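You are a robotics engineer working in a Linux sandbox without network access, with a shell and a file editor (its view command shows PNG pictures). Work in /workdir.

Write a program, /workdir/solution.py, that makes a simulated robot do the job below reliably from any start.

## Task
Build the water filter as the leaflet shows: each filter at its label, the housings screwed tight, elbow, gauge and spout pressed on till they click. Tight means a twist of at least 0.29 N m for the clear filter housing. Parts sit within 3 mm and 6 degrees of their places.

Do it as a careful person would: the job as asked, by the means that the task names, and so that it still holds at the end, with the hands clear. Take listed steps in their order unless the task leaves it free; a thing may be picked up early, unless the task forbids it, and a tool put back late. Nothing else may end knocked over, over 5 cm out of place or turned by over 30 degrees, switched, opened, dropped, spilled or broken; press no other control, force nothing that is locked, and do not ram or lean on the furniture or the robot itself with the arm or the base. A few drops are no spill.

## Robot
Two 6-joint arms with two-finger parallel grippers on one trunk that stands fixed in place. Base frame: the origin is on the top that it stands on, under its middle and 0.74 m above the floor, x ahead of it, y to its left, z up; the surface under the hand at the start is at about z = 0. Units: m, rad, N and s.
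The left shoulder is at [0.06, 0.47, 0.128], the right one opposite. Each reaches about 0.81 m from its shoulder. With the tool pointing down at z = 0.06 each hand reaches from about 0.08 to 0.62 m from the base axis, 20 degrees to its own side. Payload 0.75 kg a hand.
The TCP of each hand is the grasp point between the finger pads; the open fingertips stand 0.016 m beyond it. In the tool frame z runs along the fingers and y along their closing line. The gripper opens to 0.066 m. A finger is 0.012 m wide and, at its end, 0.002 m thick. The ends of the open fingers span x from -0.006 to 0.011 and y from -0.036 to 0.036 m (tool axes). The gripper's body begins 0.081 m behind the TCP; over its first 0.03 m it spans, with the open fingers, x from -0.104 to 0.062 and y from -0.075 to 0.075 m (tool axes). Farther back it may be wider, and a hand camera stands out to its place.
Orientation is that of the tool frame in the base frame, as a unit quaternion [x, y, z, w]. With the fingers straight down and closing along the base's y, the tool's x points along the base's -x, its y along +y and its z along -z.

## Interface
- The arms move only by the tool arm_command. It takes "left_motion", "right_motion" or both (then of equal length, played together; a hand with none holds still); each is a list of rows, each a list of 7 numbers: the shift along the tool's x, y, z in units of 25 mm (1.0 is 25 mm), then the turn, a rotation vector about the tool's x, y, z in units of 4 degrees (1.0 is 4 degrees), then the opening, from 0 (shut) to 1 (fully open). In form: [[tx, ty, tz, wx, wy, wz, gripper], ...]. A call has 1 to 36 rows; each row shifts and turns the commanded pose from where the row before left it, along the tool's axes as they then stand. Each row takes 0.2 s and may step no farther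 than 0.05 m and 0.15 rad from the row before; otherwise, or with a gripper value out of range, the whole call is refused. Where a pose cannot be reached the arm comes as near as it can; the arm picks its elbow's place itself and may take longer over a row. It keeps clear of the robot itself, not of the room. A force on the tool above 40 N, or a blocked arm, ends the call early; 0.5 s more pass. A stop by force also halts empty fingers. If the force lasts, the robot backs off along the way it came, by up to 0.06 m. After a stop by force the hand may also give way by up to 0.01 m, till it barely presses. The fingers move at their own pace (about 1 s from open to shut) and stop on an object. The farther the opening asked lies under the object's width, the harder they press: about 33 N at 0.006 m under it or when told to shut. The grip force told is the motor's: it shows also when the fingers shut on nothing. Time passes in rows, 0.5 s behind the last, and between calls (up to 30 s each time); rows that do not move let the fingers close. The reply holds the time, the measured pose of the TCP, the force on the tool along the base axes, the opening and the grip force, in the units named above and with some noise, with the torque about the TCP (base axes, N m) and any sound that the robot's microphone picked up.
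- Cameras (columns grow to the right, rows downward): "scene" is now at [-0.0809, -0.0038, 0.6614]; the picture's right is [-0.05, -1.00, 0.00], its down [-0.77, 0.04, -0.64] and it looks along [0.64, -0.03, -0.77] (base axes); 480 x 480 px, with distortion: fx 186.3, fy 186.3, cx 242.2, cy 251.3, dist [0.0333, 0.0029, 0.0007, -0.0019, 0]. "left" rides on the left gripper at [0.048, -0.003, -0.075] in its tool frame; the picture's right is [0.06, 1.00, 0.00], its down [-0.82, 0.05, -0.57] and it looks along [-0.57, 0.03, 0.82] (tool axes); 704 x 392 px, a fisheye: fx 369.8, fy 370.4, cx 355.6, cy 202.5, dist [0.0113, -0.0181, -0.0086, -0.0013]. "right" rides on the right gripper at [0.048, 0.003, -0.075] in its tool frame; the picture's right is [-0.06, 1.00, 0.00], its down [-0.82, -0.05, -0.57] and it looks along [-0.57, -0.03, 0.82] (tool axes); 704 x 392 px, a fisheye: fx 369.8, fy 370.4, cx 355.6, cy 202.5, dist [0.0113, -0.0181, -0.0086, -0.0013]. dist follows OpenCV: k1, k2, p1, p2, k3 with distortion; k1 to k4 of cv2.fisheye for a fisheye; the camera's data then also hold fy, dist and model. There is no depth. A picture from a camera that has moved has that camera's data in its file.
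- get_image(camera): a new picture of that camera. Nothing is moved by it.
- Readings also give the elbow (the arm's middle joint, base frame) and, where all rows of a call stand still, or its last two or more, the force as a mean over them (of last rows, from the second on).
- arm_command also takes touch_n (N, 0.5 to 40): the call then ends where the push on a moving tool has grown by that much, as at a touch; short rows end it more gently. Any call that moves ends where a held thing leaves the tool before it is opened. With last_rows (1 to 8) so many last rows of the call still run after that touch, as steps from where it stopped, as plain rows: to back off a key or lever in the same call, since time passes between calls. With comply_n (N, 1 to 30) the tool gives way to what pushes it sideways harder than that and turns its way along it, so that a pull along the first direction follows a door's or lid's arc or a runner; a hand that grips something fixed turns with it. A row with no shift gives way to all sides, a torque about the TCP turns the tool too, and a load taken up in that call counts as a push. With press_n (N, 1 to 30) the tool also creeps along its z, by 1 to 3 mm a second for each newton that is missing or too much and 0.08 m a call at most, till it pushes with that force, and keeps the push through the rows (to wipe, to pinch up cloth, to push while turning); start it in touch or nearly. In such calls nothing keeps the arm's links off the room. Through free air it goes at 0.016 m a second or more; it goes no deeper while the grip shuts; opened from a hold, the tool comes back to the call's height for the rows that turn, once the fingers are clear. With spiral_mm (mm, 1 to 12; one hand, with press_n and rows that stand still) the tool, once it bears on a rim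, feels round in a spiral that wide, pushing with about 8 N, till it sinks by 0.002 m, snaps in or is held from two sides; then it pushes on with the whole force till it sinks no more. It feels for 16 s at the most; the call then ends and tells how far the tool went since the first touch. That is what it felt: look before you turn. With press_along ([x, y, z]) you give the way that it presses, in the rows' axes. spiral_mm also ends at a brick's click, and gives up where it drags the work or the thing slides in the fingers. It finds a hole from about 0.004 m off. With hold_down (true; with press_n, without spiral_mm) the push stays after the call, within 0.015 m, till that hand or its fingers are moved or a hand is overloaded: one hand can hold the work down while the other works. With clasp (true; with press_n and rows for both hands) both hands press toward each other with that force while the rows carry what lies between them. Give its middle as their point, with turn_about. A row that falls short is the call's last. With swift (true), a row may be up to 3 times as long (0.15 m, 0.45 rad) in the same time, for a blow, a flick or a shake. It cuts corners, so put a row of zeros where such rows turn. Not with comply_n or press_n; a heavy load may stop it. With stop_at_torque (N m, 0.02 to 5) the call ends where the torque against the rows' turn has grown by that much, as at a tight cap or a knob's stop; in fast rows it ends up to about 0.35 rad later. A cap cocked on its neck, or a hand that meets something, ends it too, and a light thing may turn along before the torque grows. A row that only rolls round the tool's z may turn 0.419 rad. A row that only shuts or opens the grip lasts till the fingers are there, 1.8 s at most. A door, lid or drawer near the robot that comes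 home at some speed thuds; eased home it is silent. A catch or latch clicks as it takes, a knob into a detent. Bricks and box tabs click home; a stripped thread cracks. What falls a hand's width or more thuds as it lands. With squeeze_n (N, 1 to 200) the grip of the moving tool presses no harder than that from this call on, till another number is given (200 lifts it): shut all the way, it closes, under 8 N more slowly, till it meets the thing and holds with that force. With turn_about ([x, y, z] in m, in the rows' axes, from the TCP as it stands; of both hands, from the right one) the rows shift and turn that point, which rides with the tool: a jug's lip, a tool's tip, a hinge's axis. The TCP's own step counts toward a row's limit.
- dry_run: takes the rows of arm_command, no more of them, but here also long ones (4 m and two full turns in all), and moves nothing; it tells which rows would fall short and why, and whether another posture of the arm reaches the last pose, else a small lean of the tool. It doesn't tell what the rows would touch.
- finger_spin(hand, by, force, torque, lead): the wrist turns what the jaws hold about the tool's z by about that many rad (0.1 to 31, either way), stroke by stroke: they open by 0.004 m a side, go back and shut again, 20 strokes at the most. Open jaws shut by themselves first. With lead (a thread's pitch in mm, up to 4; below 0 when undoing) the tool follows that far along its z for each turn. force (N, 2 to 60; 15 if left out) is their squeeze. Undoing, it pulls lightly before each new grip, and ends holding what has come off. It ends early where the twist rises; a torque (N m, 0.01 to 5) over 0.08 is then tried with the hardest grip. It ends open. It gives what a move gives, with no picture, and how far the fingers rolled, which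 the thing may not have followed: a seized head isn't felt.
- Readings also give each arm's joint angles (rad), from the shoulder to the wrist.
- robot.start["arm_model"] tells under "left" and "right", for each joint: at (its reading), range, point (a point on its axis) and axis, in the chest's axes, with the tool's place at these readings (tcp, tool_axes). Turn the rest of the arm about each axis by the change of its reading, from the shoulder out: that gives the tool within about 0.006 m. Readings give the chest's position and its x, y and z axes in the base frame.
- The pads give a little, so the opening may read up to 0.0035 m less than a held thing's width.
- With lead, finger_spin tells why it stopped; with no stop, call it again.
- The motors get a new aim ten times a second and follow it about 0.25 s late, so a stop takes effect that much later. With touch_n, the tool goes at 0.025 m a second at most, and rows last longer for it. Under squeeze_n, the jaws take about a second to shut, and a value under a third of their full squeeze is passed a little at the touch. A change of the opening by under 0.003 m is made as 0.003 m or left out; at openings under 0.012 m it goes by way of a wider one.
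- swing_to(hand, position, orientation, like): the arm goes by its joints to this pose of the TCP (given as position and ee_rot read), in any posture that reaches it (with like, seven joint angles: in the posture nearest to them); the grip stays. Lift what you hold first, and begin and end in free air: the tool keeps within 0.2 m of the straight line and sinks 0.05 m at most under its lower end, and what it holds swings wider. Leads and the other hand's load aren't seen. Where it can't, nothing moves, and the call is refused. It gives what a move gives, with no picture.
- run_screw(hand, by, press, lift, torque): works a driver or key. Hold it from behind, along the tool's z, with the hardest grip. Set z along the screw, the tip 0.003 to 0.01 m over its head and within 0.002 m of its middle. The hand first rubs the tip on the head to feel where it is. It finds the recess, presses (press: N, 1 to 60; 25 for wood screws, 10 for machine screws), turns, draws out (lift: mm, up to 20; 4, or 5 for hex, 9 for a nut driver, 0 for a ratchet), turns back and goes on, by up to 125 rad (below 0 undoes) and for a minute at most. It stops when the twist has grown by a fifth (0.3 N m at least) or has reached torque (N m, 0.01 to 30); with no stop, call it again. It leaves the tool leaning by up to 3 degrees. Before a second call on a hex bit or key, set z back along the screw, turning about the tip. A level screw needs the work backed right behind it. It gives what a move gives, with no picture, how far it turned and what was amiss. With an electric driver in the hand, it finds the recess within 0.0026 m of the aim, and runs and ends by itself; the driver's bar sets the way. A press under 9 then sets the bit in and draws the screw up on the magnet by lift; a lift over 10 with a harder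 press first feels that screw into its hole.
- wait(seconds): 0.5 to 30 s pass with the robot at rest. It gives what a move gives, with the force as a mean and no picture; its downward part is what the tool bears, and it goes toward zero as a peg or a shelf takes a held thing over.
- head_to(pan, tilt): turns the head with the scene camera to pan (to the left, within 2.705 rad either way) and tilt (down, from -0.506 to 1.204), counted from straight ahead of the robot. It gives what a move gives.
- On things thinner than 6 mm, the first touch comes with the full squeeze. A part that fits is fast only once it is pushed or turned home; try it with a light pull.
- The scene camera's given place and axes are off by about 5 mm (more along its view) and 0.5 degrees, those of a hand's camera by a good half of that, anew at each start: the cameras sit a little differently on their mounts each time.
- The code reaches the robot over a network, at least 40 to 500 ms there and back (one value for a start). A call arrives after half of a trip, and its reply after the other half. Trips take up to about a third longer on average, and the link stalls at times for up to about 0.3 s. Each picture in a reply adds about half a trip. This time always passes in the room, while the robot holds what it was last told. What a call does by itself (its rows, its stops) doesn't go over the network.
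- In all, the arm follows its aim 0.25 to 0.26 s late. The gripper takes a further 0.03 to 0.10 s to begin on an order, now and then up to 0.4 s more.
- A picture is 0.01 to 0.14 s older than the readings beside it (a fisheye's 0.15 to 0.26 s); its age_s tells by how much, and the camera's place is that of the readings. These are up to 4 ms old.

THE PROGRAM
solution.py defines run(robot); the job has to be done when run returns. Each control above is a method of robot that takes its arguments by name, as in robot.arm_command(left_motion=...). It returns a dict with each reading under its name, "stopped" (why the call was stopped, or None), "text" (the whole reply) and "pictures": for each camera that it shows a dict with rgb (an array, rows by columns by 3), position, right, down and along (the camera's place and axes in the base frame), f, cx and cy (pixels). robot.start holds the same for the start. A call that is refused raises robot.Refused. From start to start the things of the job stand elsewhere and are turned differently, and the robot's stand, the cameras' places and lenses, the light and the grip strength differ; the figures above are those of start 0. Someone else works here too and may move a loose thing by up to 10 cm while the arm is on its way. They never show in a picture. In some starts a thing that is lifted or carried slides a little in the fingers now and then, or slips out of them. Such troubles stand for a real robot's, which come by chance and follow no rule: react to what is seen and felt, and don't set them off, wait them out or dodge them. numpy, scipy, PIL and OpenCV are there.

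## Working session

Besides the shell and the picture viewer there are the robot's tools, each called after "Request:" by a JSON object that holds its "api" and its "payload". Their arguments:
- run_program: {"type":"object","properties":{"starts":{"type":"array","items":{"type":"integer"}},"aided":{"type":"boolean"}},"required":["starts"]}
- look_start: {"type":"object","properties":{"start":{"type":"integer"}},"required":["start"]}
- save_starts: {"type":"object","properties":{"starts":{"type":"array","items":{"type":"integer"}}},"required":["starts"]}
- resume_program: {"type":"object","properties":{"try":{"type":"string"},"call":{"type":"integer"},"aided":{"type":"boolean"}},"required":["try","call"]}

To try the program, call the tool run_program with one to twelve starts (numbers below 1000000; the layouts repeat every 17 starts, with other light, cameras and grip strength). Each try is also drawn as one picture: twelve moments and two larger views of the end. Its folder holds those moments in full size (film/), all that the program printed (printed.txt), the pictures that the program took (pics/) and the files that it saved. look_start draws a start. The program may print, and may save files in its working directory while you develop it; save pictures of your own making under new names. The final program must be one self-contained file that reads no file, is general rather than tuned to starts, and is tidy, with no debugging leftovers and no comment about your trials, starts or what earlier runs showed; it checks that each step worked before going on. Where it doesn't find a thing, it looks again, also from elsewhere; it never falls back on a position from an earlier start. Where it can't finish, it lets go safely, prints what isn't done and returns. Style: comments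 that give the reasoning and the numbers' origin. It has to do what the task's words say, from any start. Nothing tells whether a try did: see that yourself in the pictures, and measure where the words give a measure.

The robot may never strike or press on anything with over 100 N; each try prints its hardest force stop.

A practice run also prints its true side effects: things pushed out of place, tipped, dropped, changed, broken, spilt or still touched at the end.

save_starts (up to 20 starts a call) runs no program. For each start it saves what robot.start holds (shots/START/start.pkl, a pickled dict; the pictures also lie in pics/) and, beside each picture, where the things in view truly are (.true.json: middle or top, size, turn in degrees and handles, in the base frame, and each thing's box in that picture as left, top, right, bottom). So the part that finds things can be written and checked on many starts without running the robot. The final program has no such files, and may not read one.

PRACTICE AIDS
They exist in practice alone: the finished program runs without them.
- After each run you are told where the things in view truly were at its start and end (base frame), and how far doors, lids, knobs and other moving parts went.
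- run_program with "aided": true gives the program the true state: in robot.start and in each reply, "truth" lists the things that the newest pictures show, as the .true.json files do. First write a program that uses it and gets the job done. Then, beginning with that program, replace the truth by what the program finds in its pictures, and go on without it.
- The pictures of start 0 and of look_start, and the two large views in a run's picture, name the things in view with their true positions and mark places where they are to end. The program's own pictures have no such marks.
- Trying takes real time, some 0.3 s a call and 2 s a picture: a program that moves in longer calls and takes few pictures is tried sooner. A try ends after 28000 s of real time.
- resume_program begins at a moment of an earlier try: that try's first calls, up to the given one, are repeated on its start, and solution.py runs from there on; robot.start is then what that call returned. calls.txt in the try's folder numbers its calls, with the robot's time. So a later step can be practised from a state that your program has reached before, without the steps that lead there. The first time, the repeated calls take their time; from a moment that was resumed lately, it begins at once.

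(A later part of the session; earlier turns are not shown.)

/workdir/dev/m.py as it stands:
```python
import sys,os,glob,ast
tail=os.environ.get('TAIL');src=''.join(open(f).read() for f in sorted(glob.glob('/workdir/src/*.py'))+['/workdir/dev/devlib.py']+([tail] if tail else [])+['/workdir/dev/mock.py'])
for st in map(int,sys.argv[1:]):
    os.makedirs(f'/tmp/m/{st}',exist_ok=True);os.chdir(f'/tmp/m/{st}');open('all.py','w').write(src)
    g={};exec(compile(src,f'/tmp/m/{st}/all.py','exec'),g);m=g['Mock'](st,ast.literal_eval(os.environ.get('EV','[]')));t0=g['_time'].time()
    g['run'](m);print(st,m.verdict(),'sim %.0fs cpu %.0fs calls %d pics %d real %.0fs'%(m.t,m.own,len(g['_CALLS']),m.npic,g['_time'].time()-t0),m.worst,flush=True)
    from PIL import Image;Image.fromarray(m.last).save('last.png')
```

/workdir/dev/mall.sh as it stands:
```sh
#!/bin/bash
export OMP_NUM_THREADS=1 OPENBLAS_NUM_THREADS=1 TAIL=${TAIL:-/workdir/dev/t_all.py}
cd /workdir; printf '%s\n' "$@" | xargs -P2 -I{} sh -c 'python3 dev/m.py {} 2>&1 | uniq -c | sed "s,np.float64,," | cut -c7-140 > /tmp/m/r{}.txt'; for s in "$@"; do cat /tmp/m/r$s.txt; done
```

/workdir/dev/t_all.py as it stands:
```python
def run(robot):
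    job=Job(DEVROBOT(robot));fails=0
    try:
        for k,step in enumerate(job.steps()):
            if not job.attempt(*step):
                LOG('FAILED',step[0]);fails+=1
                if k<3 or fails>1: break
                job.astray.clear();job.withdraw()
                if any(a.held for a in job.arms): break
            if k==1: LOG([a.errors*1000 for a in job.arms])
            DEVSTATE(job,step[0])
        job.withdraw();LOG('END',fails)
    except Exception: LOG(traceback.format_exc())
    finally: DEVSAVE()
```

```bash
cd /workdir && cat src/55_hands.py src/60_job.py
```

```text
# ------------------------------------------------------------------ handling

BACK = shift(z=-55 * MM)                               # from a grip to where the hand looks at it
LIFT = 25 * MM                                         # frees a part of its rails, peg or pin
TIPS = (5.5 * MM, 0, TIP)                              # where the fingers' ends press
RELAY = 6                                              # the cost of changing the grip on the way
IN_HAND = spread(2, 2, 2, 3)                           # how a part may have settled in the grip
LET_GO = spread(2, 2, 3.5, 3)                          # and on its seat, where it has some play


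def cheapest(costs, what):
    costs = np.array(costs)
    if not np.isfinite(costs.min()):
        raise Trouble(f"no way to {what}")
    return np.unravel_index(costs.argmin(), costs.shape)


class Hands(Lookout):
    """Gripping, carrying, turning and pressing. A grip is (index of Kind.grips, side)."""

    # ---- choosing grips

    def tool_costs(self, arm, tools, gap, solids, rise=0.0):
        """What it costs to be at these poses, so far above them, and drawn back from them."""
        postures = [arm.joints_for(shift(z=z) @ tools) for z in {0.0, rise}]
        cost = np.max([self.effort(arm, q) for q in postures], 0)
        cost = self.crowd(cost, arm, postures, solids, gap)
        return self.crowd(cost, arm, [arm.joints_near(tools @ BACK)], solids, OPEN)

    def grip_costs(self, arm, thing, pose, rise=0.0, solids=()):
        """By grip and by turn about its axis, for the part at a pose."""
        solids, grips = self.solids(thing) + list(solids), thing.kind.grips.copy()
        if arm.held is thing:
            grips[arm.grip[0]] = inverse(arm.hold @ AROUND[arm.grip[1]])
        return np.array([self.tool_costs(arm, pose @ AROUND @ grip, gap, solids, rise)
                         for grip, gap in zip(grips, thing.kind.gaps)])

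    def takeover_costs(self, thing, pose):
        """The same for the free hand, while the other holds the part at a pose in the air."""
        holder = self.holder(thing)
        hand = holder.solids(holder.joints_near(pose @ inverse(holder.hold)))
        return self.grip_costs(self.other(holder), thing, pose, 0.0, hand)

    def relay_spots(self, thing):
        """Where a part can change hands: on free table, or in the air if it can't stand."""
        if thing.kind is SPOUT:
            return [shift(x, 0, 0.2) for x in (0.25, 0.35)]
        spots = lattice(np.arange(0.1, 0.5, 0.02), span_of(0.16, 0.02), [0.0])
        room = distance(spots + 0.02 * UP, self.solids(thing)[1:], 0.1)
        far = np.max([norm(spots - arm.shoulder * [1, 1, 0]) for arm in self.arms], 0)
        inside = np.any([(np.abs(apply(inverse(tray.pose), spots)) < [0.14, 0.11, 1]).all(1)
                         for tray in self.trays], 0)
        free = (room > 0.04) & ~inside
        return distinct(shift(*spots[free][np.argsort((far - room)[free])].T), 0.07, 3)

    def plan_carry(self, thing, seat, rise):
        """The first leg of a part's cheapest way to its seat: the arm, its grip, where it takes
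        the part (None for the seat), and turned by how many steps. Costs are by grip, turn, side."""
        kind, holder = thing.kind, self.holder(thing)
        turned = (np.arange(24)[:, None] + kind.sides) % 24
        awkward = kind.awkward[:, None, None]
        # A fitting that is put on askew has to be turned afterwards, and the elbow is hard to get at.
        askew = np.abs(wrap(np.arange(24) * AZIMUTH_STEP))[:, None] * 1.5 * (not kind.round)
        askew += (askew > 0) * (8 if kind is ELBOW else 2)
        take, give, ways = {}, {}, []
        for arm in self.arms:
            costs = np.full((len(kind.grips), 24), np.inf)
            if arm is holder:
                costs[arm.grip] = 0
            elif not holder:
                costs = self.grip_costs(arm, thing, thing.pose, LIFT)
            elif kind is SPOUT:
                costs = self.takeover_costs(thing, thing.pose)
            take[arm] = costs[:, turned[:1]] + awkward
            give[arm] = self.grip_costs(arm, thing, seat, rise)[:, turned] + askew
            ways.append((take[arm] + give[arm], arm, None))
        if min(way[0].min() for way in ways) > RELAY + 1.5:
            for spot in self.relay_spots(thing):
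                there = {arm: self.grip_costs(arm, thing, spot, LIFT)[:, turned] for arm in self.arms}
                if holder and kind is SPOUT:
                    for steps in np.flatnonzero(np.isfinite(take[holder] + there[holder]).any((0, 2))):
                        costs = self.takeover_costs(thing, spot @ AROUND[steps])
                        there[self.other(holder)][:, steps] = costs[:, kind.sides]
                for first, second in itertools.product(self.arms, self.arms):
                    if first is not second or kind is not SPOUT:
                        onward = there[second] + awkward + give[second].min(1, keepdims=True)
                        ways.append((take[first] + there[first] + RELAY + onward.min((0, 2))[:, None],
                                     first, spot))
        way, grip, steps, side = cheapest([way[0] for way in ways], f"carry the {thing.name}")
        LOG(" plan", thing.name, ways[way][1].side, "grip", grip, kind.sides[side], "turn", steps, "" if way < 2 else "RELAY %s" % (ways[way][2][:3, 3] / MM), np.array([way[0].min() for way in ways]))  #DEV
        return ways[way][1], (grip, kind.sides[side]), ways[way][2], steps

    def plan_turn(self, thing, angle):
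        """The arm and grip for turning a part where it stands, and how far one stroke goes."""
        kind, steps = thing.kind, round(abs(angle) / AZIMUTH_STEP)
        made = np.arange(min(steps, 23) + 1)
        runs = (kind.sides[:, None] + made * (1 if angle > 0 else -1)) % 24
        strokes, ways = np.r_[np.inf if steps else 1, steps / made[1:]], []
        for arm in self.arms:
            costs = self.grip_costs(arm, thing, thing.pose)[:, runs]
            q = arm.joints_near(thing.pose @ AROUND @ kind.grips[:, None])[:, runs]
            costs[..., 1:][np.abs(np.diff(q, axis=2)).max(-1) > 0.7] = np.inf     # a joint's end
            ways.append(np.maximum.accumulate(costs, 2) + (kind.awkward + 2 * kind.tilted)[:, None, None]
                        + (0.5 if kind.round else 3) * strokes)
        arm, grip, side, made = cheapest(ways, f"turn the {thing.name}")
        stroke = angle if made == steps else np.copysign(made * AZIMUTH_STEP, angle)
        LOG(" plan turn", thing.name, self.arms[arm].side, "grip", grip, kind.sides[side], "stroke %.0f of %.0f" % (stroke / DEG, angle / DEG), np.min(ways, (1, 2, 3)))  #DEV
        return self.arms[arm], (grip, kind.sides[side]), stroke

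    # ---- taking hold and letting go

    def watch(self, arm, thing, pose, coming, elsewhere=False):
        """Have a hand look from the side at where a part comes on the base; a housing comes there
        from high up, and the spout's neck must not lie in line with its stem. Gives whether it could."""
        heights = [SOCKET + 4] + {HOUSING: [195], SPOUT: [PLATE + 6]}.get(thing.kind, [])
        marks = np.r_[pose[:2, 3], 0] + lattice([-15, 15], [-15, 15], heights) * MM
        azimuths = np.arange(0, 360, 5)
        if thing.kind is SPOUT:
            marks = np.vstack([marks, apply(pose, np.array(NECK[::8]) * MM)])
            azimuths = azimuths[np.abs(np.cos(azimuths * DEG - yaw_of(pose))) > 0.5]
        return self.face(arm, marks, {HOUSING: 0.25, SPOUT: 0.27}.get(thing.kind, 0.19), 32, azimuths,
                         subject=thing, coming=coming, elsewhere=elsewhere)

    def examine(self, thing, arm, loose, or_at=()):
        """Inspect a part that is close before a hand. Over the base the other hand's camera helps.
        It adds a view from elsewhere if the part isn't made out, or seems to have moved far;
        for the spout, of which the hand beside it sees little, it always does."""
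        other, first, views = self.other(arm), thing.pose, [self.look(arm)]
        helped = self.over_base(thing) and not other.held
        if helped and other.sees(thing, thing.place):
            views.append(self.look(other))
        if thing in self.mounted and not (arm.held or self.link.clicked):
            or_at = self.rests(thing)
        for again in range(3 if helped else 1):
            if (helped and (again or thing.kind is SPOUT)
                    and self.watch(other, thing, first, [arm.q, arm.joints_near(arm.tool @ BACK)], True)):
                views = [views[0], *views[1:][-1:], self.look(other)]
            found = self.inspect(thing, views, loose, or_at)
            if found and (again or not (helped and arm.held) or norm(thing.place - first[:3, 3]) < 9 * MM):
                if arm.held:
                    arm.hold = inverse(arm.tool) @ thing.pose
                return
            thing.pose = first
        self.astray.add(thing)
        raise Trouble(f"the {thing.name} isn't where it should be")

    def arrive(self, arm, thing, tools, pose=None):
        """Go to the first of the poses that the hand is to take. The other hand keeps clear of
        them all; given the part's pose on the base, it watches there."""
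        postures, other = arm.joints_near(np.array(tools)), self.other(arm)
        if pose is not None:
            self.watch(other, thing, pose, postures)
        if other.held is not thing:
            self.make_room(arm, postures)
        self.go(arm, postures[0])
        if pose is not None and not other.sees(thing, pose[:3, 3]):
            self.watch(other, thing, pose, postures)

    def come_to(self, arm, thing, tools):
        """Stop short of the first of these poses, and look at the part."""
        mounted = thing in self.mounted
        self.arrive(arm, thing, [*tools @ BACK, *tools], thing.pose if mounted else None)
        self.examine(thing, arm, LET_GO if mounted else spread(3, 2, thing.kind.lean, 4))

    def grasp(self, arm, thing, grip, stroke=0.0):
        """Take hold of a part, with room to turn it by stroke."""
        kind, (index, side) = thing.kind, grip
        on_part = AROUND[side] @ kind.grips[index]
        turns = turn("z", np.linspace(0, stroke, int(np.ceil(abs(stroke) / 0.6)) + 1))
        self.come_to(arm, thing, thing.pose @ turns @ on_part)
        tool = thing.pose @ on_part
        if kind.gaps[index] < OPEN:
            arm.jaws(kind.gaps[index])
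        if kind is HOUSING:                            # the fingers pass its top by 6 mm a side
            arm.creep(tool @ BACK, across=2 * MM, height=5 * MM)
        arm.line(shift(z=2 * MM) @ tool @ shift(z=-28 * MM))
        arm.line(shift(z=2 * MM) @ tool, 7 * MM)
        if arm.creep(tool) > (6 if kind is RING else 3) * MM:     # by a ring, a finger may meet a rail
            raise Trouble(f"the fingers met something on their way to the {thing.name}")
        gap = arm.jaws(0, squeeze_n=200)
        LOG("  gripped gap %.1f" % (gap / MM), arm.reading("gripper_force"), arm.reading("wrist_force"))  #DEV
        if not kind.fills(gap, grip):
            raise Trouble(f"the fingers didn't close on the {thing.name}")
        giver, thing.misses = self.holder(thing), []
        arm.held, arm.hold, arm.grip = thing, inverse(arm.tool) @ thing.pose, grip
        if giver:
            self.release(giver)
        elif thing not in self.mounted:
            thing.stood = thing.pose
        self.straighten(arm)

    @staticmethod
    def straighten(arm):
        """While the spout leans, it jams on its peg or nipple."""
        thing = arm.held
        if thing.kind is SPOUT and 2 * DEG < lean_of(thing.pose) < 20 * DEG:
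            arm.line(shift(z=thing.place[2]) @ on_table(thing.pose) @ inverse(arm.hold), 2 * MM)

    @staticmethod
    def release(arm):
        """Open only as far as there is room, and draw back to where the camera sees the part."""
        if arm.held:
            gap, arm.held = arm.held.kind.gaps[arm.grip[0]], None
            arm.jaws(gap)
        arm.line(arm.tool @ BACK, 10 * MM)
        arm.jaws(OPEN)

    # ---- carrying

    def inspect_load(self, arm, loose=IN_HAND):
        """A load may have swung between the pads, and slid down if there is enough of it."""
        thing, pads = arm.held, arm.tool @ shift(*PAD)
        swung = pads @ turn("y", span_of(30, 10) * DEG) @ inverse(pads) @ thing.pose
        slides = shift(z=-np.arange(0, min(SLIDE, thing.kind.height) + MM, 6 * MM))
        self.examine(thing, arm, loose, slides[:, None] @ swung)

    def set_down(self, arm, pose):
        thing = arm.held
        self.arrive(arm, thing, [shift(z=LIFT) @ pose @ inverse(arm.hold), pose @ inverse(arm.hold)])
        self.inspect_load(arm)
        arm.creep(shift(z=6 * MM) @ pose @ inverse(arm.hold), across=2 * MM, height=2 * MM)
        arm.creep(shift(z=-2 * MM) @ pose @ inverse(arm.hold), across=4 * MM, step=3 * MM)
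        self.release(arm)

    def pick_up(self, thing, seat, rise):
        """Get a part into a hand that can put it on its seat, coming from rise above it.
        Gives the arm, and by how many steps the part will be turned there."""
        for _ in range(5):
            arm, grip, relay, steps = self.plan_carry(thing, seat, rise)
            holder = self.holder(thing)
            if arm is not holder:
                self.grasp(arm, thing, grip)
            if not holder:
                arm.line(shift(z=LIFT) @ arm.tool, 7 * MM)
            if relay is None:
                return arm, steps
            if thing.kind is not SPOUT:
                self.set_down(arm, relay @ AROUND[steps])
            elif arm is holder:                        # only now is the hand's own room planned for
                self.arrive(arm, thing, [relay @ AROUND[steps] @ inverse(arm.hold)])
        raise Trouble(f"the {thing.name} didn't get within reach of its place")

    def deliver(self, thing, stations, depth):
        """Take a part to its spot on the base and let it down to depth. It is lined up by sight at
        each of the stations, heights just over where it has to fit (all in mm). Gives the arm."""
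        def seat(height, steps=0):
            return self.seat(thing.home[0], height) @ AROUND[steps]

        def tool(height):
            return seat(height, steps) @ inverse(arm.hold)

        def sink(height, edge):
            short = arm.creep(tool(height), arm.hold[:3, 3], 3 * MM, step=5 * MM) / MM
            return short < max((edge - height) / 2, 3)

        arm, steps = self.pick_up(thing, seat(depth), (stations[0] + 10 - depth) * MM)
        self.arrive(arm, thing, [shift(z=SLIDE) @ tool(stations[0]), tool(depth), tool(depth) @ BACK],
                    seat(stations[0], steps))
        self.inspect_load(arm)
        for station in stations:
            for _ in range(3):
                arm.creep(tool(station), arm.hold[:3, 3], across=0.6 * MM)
                self.inspect_load(arm, IN_HAND / 2)
                miss = thing.place - seat(station)[:3, 3]
                LOG("  station", station, "miss", miss / MM)  #DEV
                if norm(miss[:2]) < 1 * MM and abs(miss[2]) < 2.5 * MM:
                    break
            below = depth if station == stations[-1] else station - 9
            if below < station and not sink(below, station - 4):
                arm.feel_for_hole()
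                if not sink(below, station - 4):
                    raise Trouble(f"the {thing.name} caught on an edge")
        self.mounted.add(thing)
        return arm

    # ---- pressing

    def reach_over(self, thing, point, gap, costs=0):
        """Bring the fingertips, gap apart, to a point over a part (mm on the base).
        costs: by the hand's azimuth on the base. Gives the arm and the tool's pose."""
        touches = (shift(*np.multiply(point, MM)) @ AROUND
                   @ np.array([[pinch((0, 0, 0), 0, tilt, pad=TIPS)] for tilt in TILTS]))
        solids = self.solids(thing, self.base)
        arm, tilt, side = cheapest(
            [self.tool_costs(arm, self.base.pose @ touches, gap, solids, -15 * MM)
             + TILTS[:, None] / 20 + costs for arm in self.arms], f"press on the {thing.name}")
        arm, touch = self.arms[arm], touches[tilt, side]
        LOG(" reach over", thing.name, arm.side, tilt, side)  #DEV
        self.come_to(arm, thing, (self.base.pose @ touch)[None])
        arm.jaws(gap)
        arm.line(shift(z=3 * MM) @ self.base.pose @ touch, 10 * MM)
        arm.creep(self.base.pose @ touch, TIPS, 0.8 * MM, 2 * MM)
        return arm, self.base.pose @ touch

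    def press(self, arm, point):
        """Bear down harder and harder till it clicks, or till the fingers, once they bear, have slid
        by 6 mm. Push fits take 24 N at most, and a reading of 40 N would stop the arm."""
        start = arm.tool
        for force in range(6, 32, 3):
            sunk = (start - arm.tool)[2, 3]
            if force < 18:
                bearing = sunk
            if self.link.clicked or sunk > min(bearing, 8 * MM) + 6 * MM or norm(arm.reading("wrist_force")) > 34:
                break
            arm.play([arm.bearing_down(arm.joints_near(shift(z=-sunk) @ start), point, force)], 2)
            LOG("    press", force, (arm.tool - start)[:3, 3] / MM, arm.reading("wrist_force"))  #DEV
        arm.play([arm.q])

# ------------------------------------------------------------------ the job

LEAD = 3 * MM / (2 * np.pi)                            # of the housings' thread, for each radian
TIGHT = 0.29                                           # N m, from the task
FRICTION = 0.08                                        # N m: the most that the wrist's own adds to that
TRIES = 10


class Job(Hands):
    """The leaflet's steps. Each goes on from how things stand, so it can be tried again."""

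    def askew(self, thing):
        return 0.0 if thing.kind.round else yaw_of(self.on_base(thing))

    def sits(self, thing):
        """A part has to sit within 3 mm and 6 degrees; the pictures tell it to about 0.5 mm."""
        pose = inverse(self.seat(*thing.home)) @ thing.pose
        LOG("  check", thing.name, pose[:3, 3] / MM, "lean %.1f" % (lean_of(pose) / DEG))  #DEV
        return max(norm(pose[:2, 3]), pose[2, 3]) < 2.5 * MM and lean_of(pose) < 5 * DEG

    def let_go(self, arm, thing):
        """Leave a part on its seat, and see how it has come to rest."""
        self.release(arm)
        droop = DROOP * (thing.kind is SPOUT and not self.link.clicked)
        thing.pose = self.seat(*thing.home) @ turn("z", self.askew(thing)) @ turn("x", droop)
        self.examine(thing, arm, LET_GO)
        if not self.on_seat(thing):
            self.mounted.discard(thing)

    def seat_ring(self, ring, spot):
        """The finger inside the ring can't pass the socket, so the ring is let go just over it."""
        ring.home = spot, PLATE
        for _ in range(7):
            if ring in self.mounted:
                self.let_go(self.push_ring(ring, spot), ring)
            else:
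                self.let_go(self.deliver(ring, [PIN + 4, SOCKET + 7], SOCKET + 7), ring)
            if self.sits(ring):
                return
        raise Trouble("the ring doesn't lie flat round its socket")

    def push_ring(self, ring, spot):
        """Help a ring on that sticks, tilted. No finger goes inside it, as it would hang on. Gives the arm."""
        pose = self.on_base(ring)
        middle, downhill = pose[:2, 3] / MM, unit(pose[:2, 2])
        along, across = 5 * np.abs(downhill @ AROUND[:, :2, :2]).T       # costs that turn the jaws so
        if norm(middle - spot) > 3:                    # off its socket's middle: nudge it there
            arm, over = self.reach_over(ring, (*middle, SOCKET + 12), OPEN, along)
            arm.creep(shift(z=(PLATE - SOCKET - 11) * MM) @ over, TIPS, 2 * MM, step=10 * MM)
            arm.jaws(55 * MM)
            arm.creep(shift(*(self.seat(spot, 0) - ring.pose)[:2, 3]) @ arm.tool, TIPS)
            arm.jaws(OPEN)
            return arm
        if lean_of(pose) > 17.5 * DEG:                 # its high side is over the socket's top: press that
            arm, over = self.reach_over(ring, (*middle - 23 * downhill, SOCKET + 12), 14 * MM, across)
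        else:                                          # push it down the socket's wall
            arm, over = self.reach_over(ring, (*spot, SOCKET + 12), 50.5 * MM, along)
            arm.creep(shift(z=-6 * MM) @ over, TIPS, 0.8 * MM, 2 * MM)
        arm.creep(shift(z=(PLATE - SOCKET - 9) * MM) @ over, TIPS, 2 * MM, step=6 * MM, firm=14)
        arm.line(shift(z=20 * MM) @ arm.tool, 7 * MM)
        return arm

    def seat_filter(self, thing, spot):
        thing.home = spot, SOCKET
        if thing not in self.mounted or not self.sits(thing):
            self.mounted.discard(thing)
            self.let_go(self.deliver(thing, [PIN + 4], SOCKET), thing)
        if not self.sits(thing):
            raise Trouble("the filter doesn't sit on its pin")

    def screw_on(self, housing, spot):
        """Three turns clockwise take a housing from the thread's start down to its ring."""
        housing.home = spot, HOME
        if housing not in self.mounted:
            self.release(self.deliver(housing, [SOCKET + 105, SOCKET + 4], THREAD))
        housing.pose = self.seat(spot, np.clip(self.on_base(housing)[2, 3] / MM, HOME, THREAD))
        arm, grip, stroke = self.plan_turn(housing, -6 * np.pi)
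        self.grasp(arm, housing, grip, stroke)
        start, axis = arm.tool, housing.place
        to_go = np.clip(self.on_base(housing)[2, 3] / MM - HOME, 0, THREAD - HOME) * MM / LEAD
        tight = False
        for turned in np.arange(0, to_go + 4 * np.pi, -stroke):
            if turned:
                arm.jaws(OPEN)
                arm.follow(arm.arc(axis, -stroke)[1:])
                arm.creep(shift(z=-LEAD * min(turned, to_go)) @ start, height=3 * MM)
            tight = self.turn_down(arm, axis, stroke, to_go - turned - 1.5)    # 0.7 mm to spare
            LOG("  stroke %.1f of %.1f" % (turned - stroke, to_go), (arm.tool - start)[:3, 3] / MM)  #DEV
            if tight:
                break
        self.let_go(arm, housing)
        if not (self.sits(housing) and tight):
            raise Trouble("the housing isn't down tight on its ring")
        collar = put(shift(*np.r_[spot, HOME] * MM), COLLAR)          # stands in for the hidden socket
        self.base.kind.edges = np.vstack([self.base.kind.edges, collar])

    @staticmethod
    def turn_down(arm, axis, stroke, free):
        """One stroke; beyond the angle that is surely free it goes by steps, to feel the twist, and by
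        finer ones as that grows. (A stop on torque comes late and then turns back.) The squeeze is so
        light that the fingers slip before the thread is harmed. Gives whether it got well over tight."""
        path = arm.arc(axis, stroke)
        angles = np.linspace(0, -stroke, len(path))
        turned, twist, squeeze = 0.0, 0.0, 14
        arm.jaws(0, squeeze_n=squeeze)
        while turned < -stroke and twist < TIGHT + 2 * FRICTION:
            goal = min(max(free, turned + (0.2 if twist < 2 * FRICTION else 0.07)), -stroke)
            ticks = [*angles[(angles > turned) & (angles < goal)], goal]
            piece = np.transpose([np.interp(ticks, angles, joint) for joint in path.T])
            arm.play([arm.bearing_down(q, axis, 5) for q in piece], 2, squeeze_n=squeeze)
            turned, twist = goal, arm.twist()
            LOG("    twist %.2f" % twist, len(piece), squeeze, arm.reading("wrist_force"), arm.reading("moment") * 100, arm.reading("gripper_force"))  #DEV
            squeeze = min(squeeze + 4 * bool(twist > 2 * FRICTION), 26)
        arm.play([arm.q])
        return twist >= TIGHT + 2 * FRICTION

    def press_on(self, fitting, spot):
        """A fitting turns on its nipple until it has clicked, and not after. So it is pressed in
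        the grip that has turned it right; if that slips, the shut fingers press on its top."""
        fitting.home = spot, PLATE
        for _ in range(8):
            arm = self.take_and_turn(fitting)
            if abs(self.askew(fitting)) < 3 * DEG:
                self.press(arm, fitting.place)
            self.let_go(arm, fitting)
            if not self.link.clicked and fitting.kind is not SPOUT and abs(self.askew(fitting)) < 3.5 * DEG:
                arm, _ = self.reach_over(fitting, (*spot, PLATE + fitting.kind.height / MM + 4), 0)
                self.press(arm, fitting.place)
                self.let_go(arm, fitting)
            if self.link.clicked and abs(self.askew(fitting)) < 4.5 * DEG:
                return
        raise Trouble(f"the {fitting.name} didn't click on straight")

    def take_and_turn(self, fitting):
        """Put a fitting on its nipple or take hold of it there, and turn it as nearly right as
        this grip allows. One that has clicked on askew is pulled off first. Gives the arm."""
        if fitting in self.mounted:
            arm, grip, stroke = self.plan_turn(fitting, -self.askew(fitting))
            self.grasp(arm, fitting, grip, stroke)
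            if self.link.clicked and abs(self.askew(fitting)) > 4.5 * DEG:
                arm.line(shift(z=1.4 * LIFT) @ arm.tool, 4 * MM)
                if self.link.clicked:
                    raise Trouble(f"the {fitting.name} doesn't come off")
                self.mounted.discard(fitting)
        if fitting not in self.mounted:
            arm, stroke = self.deliver(fitting, [NIPPLE + 4], PLATE + 2), 0
        for _ in range(4):
            if self.link.clicked:
                break
            if abs(stroke) > 1.5 * DEG:
                arm.follow(arm.arc(fitting.place, stroke)[1:], 2)
            self.examine(fitting, arm, IN_HAND)
            self.straighten(arm)
            stroke = -self.askew(fitting)
            if not 1.5 * DEG < abs(stroke) < 10 * DEG:
                break
        return arm

    def recover(self):
        """After a trouble: keep what is carried, let go of the rest, and find what is astray."""
        for arm in self.arms:
            thing = arm.held
            loose = thing and thing not in self.mounted
            if loose and thing.kind.fills(arm.reading("finger_gap"), arm.grip):
                self.astray.discard(thing)
                arm.line(shift(z=LIFT) @ arm.tool, 7 * MM)
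            elif thing or arm.gap < OPEN:
                if loose:
                    self.astray.add(thing)
                arm.jaws(min(arm.reading("finger_gap") + 10 * MM, OPEN))
                self.release(arm)
        while self.astray:
            self.find_again(self.astray.pop())

    def steps(self):
        yield "find base, trays and leaflet", self.overview, ()
        yield "calibrate the arms", self.calibrate, ()
        yield "find the parts", self.survey, ()
        for name, step, things in (("ring", self.seat_ring, self.rings),
                                   ("filter", self.seat_filter, self.filters),
                                   ("housing", self.screw_on, self.housings)):
            for number, (thing, spot) in enumerate(zip(things, SOCKETS), 1):
                yield f"{name} {number}", step, (thing, spot)
        for fitting, spot in zip(self.fittings, NIPPLES):
            yield fitting.name, self.press_on, (fitting, spot)

    def attempt(self, name, step, arguments):
        self.link.clicked = False
        for arm in self.arms:
            arm.shunned = []
        for _ in range(TRIES):
            LOG("STEP", name, _)  #DEV
            try:
                self.recover()
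                step(*arguments)
                return True
            except Trouble as trouble:
                print(f"{name}: {trouble}")
                LOG("TROUBLE", trouble)  #DEV
                for arm in self.arms:
                    arm.shunned.append(arm.goal)
        return False

    def withdraw(self):
        """Put back what is still held, and take the hands clear."""
        for arm in sorted(self.arms, key=lambda arm: not arm.held):
            try:
                if arm.held and arm.held not in self.mounted:
                    self.set_down(arm, arm.held.stood)
                elif arm.gap < OPEN:
                    self.release(arm)
                self.park(arm)
            except Trouble as trouble:
                print(f"withdrawing: {trouble}")


def run(robot):
    job = Job(robot)
    steps = job.steps()
    for step in steps:
        if not job.attempt(*step):
            print("Not done:", ", ".join(name for name, _, _ in (step, *steps)))
            break
    else:
        print("The water filter is built.")
    job.withdraw()
```

```bash
cd /workdir && grep -n "search\|TROUBLE\|STEP\|SEATED" /tmp/m/3/out.txt | cut -c1-150 | sed -n 16,90p; dev/mall.sh 2 7 12 16 0 6
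```

```text
65:[42 98s] STEP ring 1 0
69:[48 113s] search ring 0.18 at [329.5  45.8  33.7] lean 11.9 ERR [  15.4 -199.3   21.7]
73:[54 126s] search ring 0.71 at [314.1 245.2  11. ] lean 1.4 ERR [ 0.1  0.1 -1. ]
128:[107 200s] search ring 0.74 at [326.4  48.4  34.6] lean 2.0 ERR [-0.1 -0.3  0.6]
129:[107 200s] SEATED True
130:[107 200s] STEP filter 1 0
134:[113 213s] search filter 0.07 at [321.6  55.5  43.4] lean 2.8 ERR [ 51.6 382.8  39.4] resin
138:[119 226s] search filter 0.09 at [317.7  53.8  44.3] lean 2.9 ERR [ 47.7 381.   40.3] resin
142:[126 244s] search filter 0.77 at [ 356.4 -389.8    4.4] lean 0.1 ERR [-0.5 -0.1  0.4] sediment
174:[160 302s] search filter 0.63 at [326.8  49.4  51.9] lean 0.5 ERR [ 0.3  0.8 -0.1] sediment
175:[160 302s] SEATED True
176:[160 302s] STEP housing 1 0
180:[166 315s] search housing 0.08 at [321.3 130.8  33.2] lean 4.9 ERR [   3.7 -210.3   29.2]
184:[172 328s] search housing 0.12 at [330.1  45.1  35. ] lean 5.5 ERR [  12.5 -296.    31. ]
188:[178 343s] search housing 0.67 at [406.9 338.    4.4] lean 0.7 ERR [-0.7 -0.7  0.4]
268:[259 495s] search housing 0.17 at [325.4  45.7  38. ] lean 18.4 ERR [-1.1 -2.9 -0. ]
272:[265 508s] search housing 0.65 at [325.4  48.3  39.9] lean 0.3 ERR [-1.1 -0.4  1.9]
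273:[265 508s] SEATED True
274:[265 508s] STEP elbow 0
278:[271 519s] search elbow 0.25 at [353.1  31.8  42.6] lean 4.3 yaw 94.7 ERR [117.5 473.5  38.6] -177.4
291:[277 539s] TROUBLE the elbow isn't where it should be
292:[277 539s] STEP elbow 1
296:[284 552s] search elbow 0.08 at [342.2  -2.5  46.3] lean 19.2 yaw -164.4 ERR [106.7 439.2  42.3] -76.5
300:[290 562s] search elbow 0.26 at [352.7 -56.5  33.9] lean 0.6 yaw -94.1 ERR [117.1 385.2  29.9] -6.2
313:[296 583s] TROUBLE the elbow isn't where it should be
314:[296 583s] STEP elbow 2
318:[303 604s] search elbow 0.10 at [308.   -7.   37.2] lean 16.3 yaw 65.2 ERR [ 72.4 434.7  33.2] 153.1
322:[309 621s] search elbow 0.07 at [357.1  39.7  25.8] lean 11.3 yaw -71.0 ERR [121.5 481.4  21.8] 16.9
326:[316 639s] search elbow 0.51 at [ 235.3 -441.3    4. ] lean 0.3 yaw -87.9 ERR [-0.2  0.4  0. ] 0.0
378:[376 755s] search elbow 0.31 at [346.9 127.5  33.1] lean 3.6 yaw -87.9 ERR [-0.3 -0.5 -0.9] 3.7
379:[376 755s] SEATED True
380:[376 755s] STEP gauge 0
384:[382 768s] search gauge 0.09 at [374.6 241.3   4.7] lean 5.2 yaw -4.7 ERR [ 74.3 674.1   0.7] 83.2
388:[388 783s] search gauge 0.08 at [290.5 -33.7  33.8] lean 2.7 yaw -105.2 ERR [ -9.8 399.   29.8] -17.3
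392:[395 801s] search gauge 0.63 at [ 298.5 -432.7    2.7] lean 2.2 yaw -88.0 ERR [-1.8  0.  -1.3] -0.1
443:[454 910s] search gauge 0.76 at [297.5 129.9  32.3] lean 0.4 yaw -92.2 ERR [ 0.3  0.2 -1.7] -0.2
444:[454 910s] SEATED True
445:[454 910s] STEP spout 0
449:[461 929s] search spout 0.04 at [ 281.  -297.     0.5] lean 4.7 yaw 103.7 ERR [-109.9  137.1   -3.8] 11.6
453:[467 944s] search spout 0.25 at [ 181.5 -363.7    4.2] lean 3.6 yaw -0.6 ERR [-209.4   70.4   -0.1] -92.7
456:[469 949s] TROUBLE the spout isn't where it should be
457:[469 949s] STEP spout 1
461:[475 966s] search spout 0.07 at [ 266.6 -298.5    4.9] lean 2.3 yaw -40.3 ERR [-124.3  135.6    0.6] -132.4
465:[481 982s] search spout 0.04 at [ 517.  -204.4   -7. ] lean 10.8 yaw 83.0 ERR [126.1 229.8 -11.3] -9.0
469:[488 1002s] search spout 0.42 at [ 390.6 -433.7    3.6] lean 3.1 yaw 92.4 ERR [-0.2  0.4 -0.7] 0.3
509:[532 1083s] search spout 0.52 at [ 317.5 -210.7   33.2] lean 0.1 yaw -93.4 ERR [-0.3  0.5 -0.8] -0.2
510:[532 1083s] SEATED True
1 2 OK sim 1117s cpu 55s calls 662 pics 168 real 82s ((0.0034), 'base')
1 7 OK sim 1093s cpu 56s calls 678 pics 172 real 84s ((0.0018), 'base')
1 12 OK sim 1030s cpu 45s calls 625 pics 160 real 69s ((0.0031), 'base')
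1 16 OK sim 1101s cpu 54s calls 660 pics 163 real 79s ((0.0023), 'base')
1 0 OK sim 1109s cpu 52s calls 649 pics 156 real 76s ((0.0026), 'base')
1 6 OK sim 1285s cpu 81s calls 794 pics 209 real 112s ((0.0021), 'base')
```

```bash
cd /workdir && cat src/10_geom.py src/20_shapes.py | grep -v '#DEV'
```

```text
"""Builds the water filter as its leaflet shows: rings, filters, housings, elbow, gauge, spout.

The arms' readings are millimetres and degrees off, while the parts fit within about a millimetre.
So the program first calibrates both arms on the base, whose shape is known. It then measures every
part against the base by laying its outline over the hand cameras' pictures: before it is gripped,
over its seat, and after it is let go. While one hand works, the other watches from the side.
Whatever goes wrong raises Trouble, and the step is tried again from how things then stand.

Each layer builds on the one before: poses, shapes, vision, Arm, Room, Lookout, Hands, Job.
"""
import collections
import copy
import itertools
import re

import cv2
import numpy as np
from scipy.spatial.transform import Rotation

MM = 0.001
DEG = np.pi / 180
UP = np.array([0.0, 0.0, 1.0])


# ------------------------------------------------------------------ poses
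# A pose is a 4 x 4 matrix; the helpers also take stacks of them.

def shift(x=0.0, y=0.0, z=0.0):
    xyz = np.stack(np.broadcast_arrays(x, y, z), -1)
    pose = np.tile(np.eye(4), xyz.shape[:-1] + (1, 1))
    pose[..., :3, 3] = xyz
    return pose


def turn(axis, angle):
    i, j = {"x": (1, 2), "y": (2, 0), "z": (0, 1)}[axis]
    pose = np.tile(np.eye(4), np.shape(angle) + (1, 1))
    pose[..., i, i] = pose[..., j, j] = np.cos(angle)
    pose[..., j, i] = np.sin(angle)
    pose[..., i, j] = -np.sin(angle)
    return pose


def inverse(pose):
    return np.linalg.inv(pose)


def apply(pose, points):
    return np.asarray(points) @ np.swapaxes(pose[..., :3, :3], -1, -2) + pose[..., None, :3, 3]


def from_vector(vector):
    """The pose of a shift and a rotation vector."""
    pose = shift(*vector[:3])
    pose[:3, :3] = cv2.Rodrigues(np.array(vector[3:6], float))[0]
    return pose


def to_vector(pose):
    return np.r_[pose[:3, 3], Rotation.from_matrix(pose[:3, :3]).as_rotvec()]


def blend(start, end, share):
    return start @ from_vector(to_vector(inverse(start) @ end) * share)


def yaw_of(pose):
    return np.arctan2(pose[1, 0], pose[0, 0])


def lean_of(pose):
    return np.arccos(np.clip(pose[2, 2], -1, 1))


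def on_table(pose):
    return shift(*pose[:2, 3]) @ turn("z", yaw_of(pose))


def wrap(angle):
    return (angle + np.pi) % (2 * np.pi) - np.pi


def norm(vectors):
    return np.linalg.norm(vectors, axis=-1)


def unit(vectors):
    return vectors / (norm(vectors)[..., None] + 1e-12)


def lattice(*axes):
    """All combinations of the values, one a row."""
    return np.stack(np.meshgrid(*axes, indexing="ij"), -1).reshape(-1, len(axes)).astype(float)


# ------------------------------------------------------------------ shapes
# Sizes are given in mm; they were measured in close pictures of the parts and of the gripper.
# Each thing has its origin in the middle of its foot and z along its axis.

# How the inside of an edge differs from its outside, as weights on log(red, green, blue).
# Such ratios don't change with exposure or colour cast.
BLUE, RED, ANY = np.array([-1.0, 0, 1]), np.array([1.0, -1, 0]), np.zeros(3)
LIGHT, DARK = np.ones(3) / 3, -np.ones(3) / 3


def edge(points, along, outward, fan, contrast, radius=0.0):
    """Samples of an edge, one a row. It is an outline where the line of sight grazes its
    rounding (radius) at a normal that lies within fan degrees of outward."""
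    rows = np.zeros((len(points), 14))
    rows[:, 0:3], rows[:, 3:6], rows[:, 6:9] = np.array(points) * MM, along, outward
    rows[:, 9], rows[:, 10], rows[:, 11:] = radius * MM, np.cos(fan * DEG), contrast
    return rows


def rim(radius, z, face, contrast, count=24, rounding=0.0):
    """A top (face 1), bottom (-1) or painted (0) circle; a radius below 0 makes it a hole's."""
    angle = (np.arange(count) + 0.5) * 2 * np.pi / count
    radial = np.c_[np.cos(angle), np.sin(angle), 0 * angle]
    return edge(radial * (radius - rounding) + [0, 0, z - face * rounding], np.cross(UP, radial),
                unit(radial + face * UP), 45 if face else 90, contrast, rounding)


def tube(points, radius, contrast):
    along = unit(np.gradient(np.array(points, float), axis=0))
    return np.vstack([edge(points, side * along, 0, 180, contrast, radius) for side in (1, -1)])


def wall(radius, low, high, contrast, count=4):
    return tube(np.linspace([0, 0, low], [0, 0, high], count), radius, contrast)


def border(corners, face, contrast, step, rounding=0.0):
    """The sides of a polygon whose corners run anticlockwise as seen from above."""
    sides = []
    for start, end in zip(np.array(corners, float), np.roll(corners, -1, 0)):
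        outward = unit(np.cross(end - start, UP))
        points = np.linspace(start, end, int(norm(end - start) / step) + 2)[1:-1]
        sides.append(edge(points - rounding * (outward + face * UP), unit(end - start),
                          unit(outward + face * UP), 45 if face else 90, contrast, rounding))
    return np.vstack(sides)


def oblong(x, y, half_x, half_y, z):
    return [(x + i * half_x, y + j * half_y, z) for i, j in ((-1, -1), (1, -1), (1, 1), (-1, 1))]


def put(pose, rows):
    rows = rows.copy()
    rows[:, :9] = (rows[:, :9].reshape(-1, 3) @ pose[:3, :3].T).reshape(-1, 9)
    rows[:, :3] += pose[:3, 3]
    return rows


def box(x, y, z, pose=np.eye(4)):
    """A solid is a pose and (half sizes, radius of its upright corners)."""
    spans = np.array([x, y, z]) * MM
    return pose @ shift(*spans.mean(1)), np.r_[np.ptp(spans, axis=1) / 2, 0]


def rod(start, end, radius):
    start, end = np.array(start) * MM, np.array(end) * MM
    x, y, z = unit(end - start)
    pose = shift(*(start + end) / 2) @ turn("z", np.arctan2(y, x)) @ turn("y", np.arccos(z))
    return pose, np.array([radius * MM, radius * MM, norm(end - start) / 2, radius * MM])


def post(radius, low, high, x=0.0, y=0.0):
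    return rod((x, y, low), (x, y, high), radius)


def distance(points, solids, within=0.06):
    """Signed distance from each point to the nearest solid, cut off at within."""
    flat = np.ascontiguousarray(points.reshape(-1, 3).T)
    nearest = np.full(flat.shape[1], within)
    if solids and len(nearest):
        poses, sizes = (np.array(column) for column in zip(*solids))
        extent = (np.abs(poses[:, :3, :3]) @ sizes[:, :3, None])[..., 0] + within
        close = (poses[:, :3, 3] + extent > flat.min(1)) & (poses[:, :3, 3] - extent < flat.max(1))
        for pose, size in zip(inverse(poses[close.all(1)]), sizes[close.all(1)]):
            over = np.abs(pose[:3, :3] @ flat + pose[:3, 3:]) - size[:3, None]
            near = np.flatnonzero(over.max(0) < within)
            x, y, z = over[:, near]
            side = corner_distance(x + size[3], y + size[3]) - size[3]
            nearest[near] = np.minimum(nearest[near], corner_distance(side, z))
    return nearest.reshape(points.shape[:-1])


def corner_distance(a, b):
    return np.hypot(np.maximum(a, 0), np.maximum(b, 0)) + np.minimum(np.maximum(a, b), 0)


def skin(solids, step=12 * MM):
    """Points on the surfaces of solids."""
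    points = []
    for pose, size in solids:
        grid = lattice(*[np.linspace(-1, 1, int(2 * half / step) + 2) for half in size[:3]])
        grid = grid[np.abs(grid).max(1) == 1]
        if size[3]:
            grid[:, :2] *= (np.abs(grid[:, :2]).max(1) / (norm(grid[:, :2]) + 1e-9))[:, None]
        points.append(apply(pose, grid * size[:3]))
    return np.vstack(points)


OPEN = 0.066
TIP = 14.5 * MM                                        # where the fingers end, found by touch
PAD = np.array([2.5, 0, 11]) * MM                      # the middle of the pads' ends
TILTS = np.array([0, 15, 30, 45, 60])                  # a hand that leans back reaches farther
AZIMUTH_STEP = 15 * DEG
AROUND = turn("z", np.arange(24) * AZIMUTH_STEP)


def pinch(point, azimuth, tilt, sideways=0, pad=PAD):
    """The tool's pose with its pads at a point (mm), leaning back and sideways (degrees)."""
    return (shift(*np.multiply(point, MM)) @ turn("z", azimuth * DEG) @ turn("x", sideways * DEG)
            @ turn("y", np.pi - tilt * DEG) @ shift(*-np.array(pad)))


# deep: how far the pads' ends reach past the point; floor: the lowest a fingertip may come.
Pinch = collections.namedtuple("Pinch", "point width azimuth sideways cost deep floor",
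                               defaults=(0, 0, 0, 0, -1.5))


class Kind:
    """What a sort of thing looks like, what room it takes, and how it may be gripped.

    core: the edges that are the same however it is turned; rest: the others.
    opaque: the solids that hide things, if not all. lean: how far it may lean in its tray.
    pinches: each makes a grip with each tilt, and holds from these sides (indices of AROUND).
    play: how much wider than the thing the fingers come and go.
    sure: the share of its outline that shows in a close picture, at the least.
    rests: the poses in which it may come to rest on its seat; fallen: those of a tall one, toppled.
    """

    def __init__(self, core, rest, solids, pinches=(), tilts=TILTS, sides=range(24), play=20,
                 opaque=None, lean=0.5, sure=0.45, rests=np.eye(4), fallen=np.eye(4)):
        self.edges = np.vstack(core + rest)
        self.core = self.edges[:sum(map(len, core))]
        self.round, self.lean, self.sure = not rest, lean, sure
        self.rests, self.fallen = np.reshape(rests, (-1, 4, 4)), np.reshape(fallen, (-1, 4, 4))
        self.solids, self.opaque = solids, solids if opaque is None else opaque
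        self.height = self.edges[:, 2].max()
        if pinches:
            grips = list(itertools.product(pinches, tilts))
            self.skin, self.sides = skin(solids), np.array(sides)
            self.grips = np.array([pinch(p.point, p.azimuth, tilt, p.sideways) @ shift(z=p.deep * MM)
                                   for p, tilt in grips])
            lowest = apply(self.grips, [[11 * MM, 0, TIP]])[:, 0, 2]
            self.grips[:, 2, 3] += np.maximum([p.floor * MM for p, _ in grips] - lowest, 0)
            self.widths = np.array([p.width * MM for p, _ in grips])
            self.gaps = np.minimum(self.widths + play * MM, OPEN)
            self.tilted = np.array([(tilt - tilts[0]) / 20 for _, tilt in grips])
            self.awkward = self.tilted + [p.cost for p, _ in grips]

    def fills(self, gap, grip):
        """Whether the fingers have closed on it; their ends may have caught a collar."""
        return -3 * MM < gap - self.widths[grip[0]] < 5 * MM


def lying(radius, middle, axis, tilts):
    """A thing tipped about an axis by these angles (degrees), its middle radius over the ground (mm)."""
    return shift(z=radius * MM) @ turn(axis, np.multiply(tilts, DEG)) @ shift(z=-middle * MM)


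PLATE, SOCKET, PIN, NIPPLE = 34, 52, 68, 48            # heights on the base, from the table
SOCKETS = [(-90, 0), (0, 0), (90, 0)]                  # its origin is under the middle socket
LABELS = [(-121, -49), (-31, -49), (59, -49)]          # the coloured squares
NIPPLES = [(-170, 18), (-170, -32), (170, 0)]          # IN, GAUGE, OUT


def stud(x, y, radius, top, count):
    return put(shift(x * MM, y * MM), np.vstack([
        rim(radius, top, 1, BLUE, count, 1.5), rim(radius, PLATE, -1, BLUE, count),
        wall(radius, PLATE + 6, top - 3, BLUE, 3)]))


BASE = Kind(
    [stud(0, 0, 23.2, SOCKET, 32)],
    [stud(x, y, 23.2, SOCKET, 32) for x, y in SOCKETS[::2]]
    + [stud(x, y, 5, NIPPLE, 10) for x, y in NIPPLES]
    + [border(oblong(x, y, 7.3, 7.3, PLATE), 0, DARK, 3.5) for x, y in LABELS]
    + [border(oblong(0, -12, 200, 55, z), face, BLUE, 9, 4) for z, face in ((PLATE, 1), (7.3, -1))],
    [box((-200, 200), (-67, 43), (0, PLATE))]
    + [post(radius, PLATE, top, x, y) for x, y in SOCKETS for radius, top in ((23, SOCKET), (6, PIN))]
    + [post(5, PLATE, NIPPLE, x, y) for x, y in NIPPLES])

CORD = AROUND[::2, :3, 0] * 26.25 + [0, 0, 2]
# On its socket a ring may stick tilted (degrees), its low side off the wall and off the plate (mm).
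STUCK = [shift((26 + out) * MM, 0, up * MM) @ turn("y", tilt * DEG) @ shift(-26 * MM)
         for tilt, out, up in lattice(range(0, 29, 7), range(0, 13, 4), range(0, 19, 6)) if tilt + up < 29]
RING = Kind(
    [rim(radius, z, face, DARK, 24, 1.9) for radius in (29, -23.7) for z, face in ((4, 1), (0, -1))],
    [], [post(28.5, 0, 4)], [Pinch((0, y, 2), 4.5, floor=-2.2) for y in (-26.25, 26.25)], play=11,
    opaque=[rod(a, b, 4) for a, b in zip(CORD, np.roll(CORD, 1, 0))], sure=0.6,
    rests=AROUND[:, None] @ STUCK @ inverse(AROUND)[:, None])

FILTER = Kind(
    [rim(19.3, 100, 1, LIGHT, 32, 2), rim(7, 98, 0, DARK, 16), wall(19, 8, 92, ANY, 10),
     rim(19.2, 0, -1, ANY, 24, 2), rim(19.2, 4, -1, ANY, 16), rim(19.2, 96, -1, ANY, 16)],
    [], [post(19, 0, 100)], [Pinch((0, 0, 68), 37, deep=5), Pinch((0, 0, 82), 37, cost=2)],
    fallen=lying(19, 50, "y", 90))

THREAD, HOME = 47, 38                                  # a housing's foot on the thread, and on its ring
COLLAR = np.vstack([rim(28.7, 19, 1, BLUE, 32), wall(28.7, 3, 16, BLUE)])
HOUSING = Kind(
    [COLLAR, rim(28.7, 0, -1, BLUE, 40), wall(27.2, 35, 112, ANY, 8), rim(27.2, 122, 1, ANY, 24, 6)],
    [], [post(28.5, 0, 19), post(27, 19, 122)],
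    [Pinch((-2.5, 0, 88), 54, deep=5), Pinch((-2.5, 0, 100), 54, cost=2)], opaque=[post(28.5, 0, 19)],
    rests=shift(z=np.linspace(0, THREAD - HOME, 3) * MM), fallen=lying(28, 60, "y", 91))

ELBOW_ARM = shift(z=27.7 * MM) @ turn("y", -np.pi / 2)
ELBOW = Kind(
    [rim(6.1, 36, 1, LIGHT, 12), rim(8.3, 33.5, 1, LIGHT, 12), wall(8.3, 22, 31, LIGHT, 4),
     rim(11.1, 19.2, 1, LIGHT, 16, 1), wall(11.1, 2, 17, ANY, 7), rim(11.1, 0, -1, ANY, 20)],
    [put(ELBOW_ARM, np.vstack([wall(7, 11, 22, LIGHT, 6), rim(7, 23.5, 1, LIGHT, 16), rim(3, 27.5, 0, DARK, 10),
                               rim(5.5, 27.5, 1, BLUE, 24), rim(5.5, 23.5, -1, BLUE, 24)]))],
    [post(11, 0, 19), post(8.3, 19, 33.5), rod((0, 0, 27.7), (-23, 0, 27.7), 7),
     rod((0, 0, 27.7), (-27, 0, 27.7), 5.5), post(6, 33, 36)],
    [Pinch((0, 0, 26), 16.5, azimuth, floor=24) for azimuth in (0, 180)]          # by its head
    + [Pinch((-9.25, 0, 28), 35.5, azimuth, cost=0.5, floor=21.5) for azimuth in (90, 270)]
    + [Pinch((-15, 0, 27), 14, 0, sideways, 3) for sideways in (-20, 20)],        # by its arm
    tilts=TILTS[:-1], sides=[0])

DIAL = [turn("z", (225 - 27 * k) * DEG) for k in range(11)]        # the needle rests on the first
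GAUGE = Kind(
    [rim(18.2, 35.8, 0, LIGHT, 28), rim(1.9, 36, 0, DARK, 8), rim(20, 23, -1, ANY, 20),
     wall(11, 3, 18, ANY), rim(11, 0, -1, ANY, 12)],
    [put(DIAL[0], border(oblong(9, 0, 6, 0.5, 36), 0, RED, 1.6))]
    + [put(tick, border(oblong(15.5, 0, 1.5, 0.4, 35.5), 0, DARK, 2)) for tick in DIAL[1:]],
    [post(11, 0, 23), post(20, 23, 36)], [Pinch((0, 0, 27), 38.5, deep=7), Pinch((0, 0, 29), 38.5, cost=2)])

NECK = [(0, -35 + 34.7 * np.cos(a), 150 + 34.7 * np.sin(a)) for a in np.linspace(0, np.pi, 29)]
NECK += [(0, -70, z) for z in (146, 143, 140, 137)]
STREAKS = np.vstack([tube(NECK[4:], radius, ANY) for radius in (0.7, 2.1, 3.5)])    # it is shiny
DROOP = 5.3 * DEG                                      # till it has clicked, it leans toward its neck
STEM = [post(11, 0, 41), post(8, 41, 44), post(4, 44, 150)]
SPOUT = Kind(
    [wall(11, 3, 38, ANY, 12), rim(11, 0.7, -1, ANY, 16), rim(11, 20.6, -1, DARK, 16),
     rim(11, 22.8, -1, LIGHT, 16), rim(11, 41.5, 0, ANY, 16), rim(8, 44.5, 0, ANY, 16),
     wall(4.5, 48, 146, ANY, 20)],
    [tube(NECK, 4.5, ANY), put(shift(y=-70 * MM), rim(4.5, 135, -1, ANY, 6))],
    STEM + [rod(a, b, 4) for a, b in zip(NECK[::4], NECK[4::4])],
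    [Pinch((0, 0, z), 8, cost=cost) for z, cost in ((58, 0), (95, 1.5), (132, 2.5))],
    tilts=(55, 65, 75), sides=range(-13, 2),           # from the side, but not the neck's
    lean=3, sure=0.42, rests=turn("z", np.arange(0, 360, 3) * DEG)[:, None] @ turn("x", [0, DROOP]),
    fallen=lying(7, 100, "y", (-92, 92)))


def tray(half_x, half_y, height, rails=()):
    walls = [box((-half_x, half_x), (y - 2, y + 2), (0, height)) for y in (2 - half_y, half_y - 2)]
    walls += [box((x - 2, x + 2), (-half_y, half_y), (0, height)) for x in (2 - half_x, half_x - 2)]
    walls += [box((x - 3, x + 3), (-81, -15), (0, RAILS)) for x in rails]
    return Kind([], [border(oblong(0, 0, half_x, half_y, height / 2), 0, BLUE, 20)], walls)


FLOOR, RAILS = 4, 12                                   # what parts rest on in a tray
LEFT_TRAY, RIGHT_TRAY = tray(140, 110, 13, (-100, -80, -10, 10, 80, 100)), tray(140, 100, 20)

# The leaflet leans back on an easel; its origin is under the middle of the easel.
LEAFLET = Kind(
    [], [border([(-96, -210, 2), (30, -210, 265), (30, 210, 265), (-96, 210, 2)], 0, LIGHT, 25)],
    [box((0, 150), (-215, 215), (0, 297), shift(-0.102) @ turn("y", 25.5 * DEG))])

# The gripper in the tool's frame: rail, camera, side box with its bracket, motor, wrist.
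HAND = [box((-20, 21), (-76, 76), (-100, -74)), box((21, 64), (-12, 12), (-93, -72)),
        box((-112, -62), (-24, 24), (-141, -95)), box((-62, -40), (-14, 14), (-135, -110)),
        box((-40, 15), (-25, 25), (-140, -86)), post(42, -232, -140)]
# Sections of a finger: z, then its span in x, and in y counted from its pad outward.
FINGER = np.array([[14.5, -3, 8, 0, 2.5], [-10, -14, 17, 2, 13], [-42, -27, 29, 5, 25],
                   [-74, -21, 21, 5, 25]]) * MM


def finger(side, gap):
    """Points on the left (side 1) or right (-1) finger."""
    heights = np.array([14.5, 8, 0, -10, -21, -32, -42, -53, -64, -74]) * MM
    points = []
    for z in heights:
        x0, x1, y0, y1 = [np.interp(-z, -FINGER[:, 0], column) for column in FINGER.T[1:]]
        across = np.linspace(x0, x1, int((x1 - x0) / (14 * MM)) + 2)
        points.append(lattice(across, side * (gap / 2 + np.array([y0, y1])), [z]))
    return np.vstack(points)


class Thing:
    def __init__(self, name, kind, pose=None):
        self.name, self.kind, self.pose = name, kind, pose
        self.stood = None                              # where it was picked up
        self.misses = []                               # where it has been missed since then
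        self.home = None                               # where it comes to rest on the base: spot, height

    @property
    def place(self):
        return self.pose[:3, 3]

    def solids(self, opaque=False):
        solids = self.kind.opaque if opaque else self.kind.solids
        return [] if self.pose is None else [(self.pose @ pose, size) for pose, size in solids]
```

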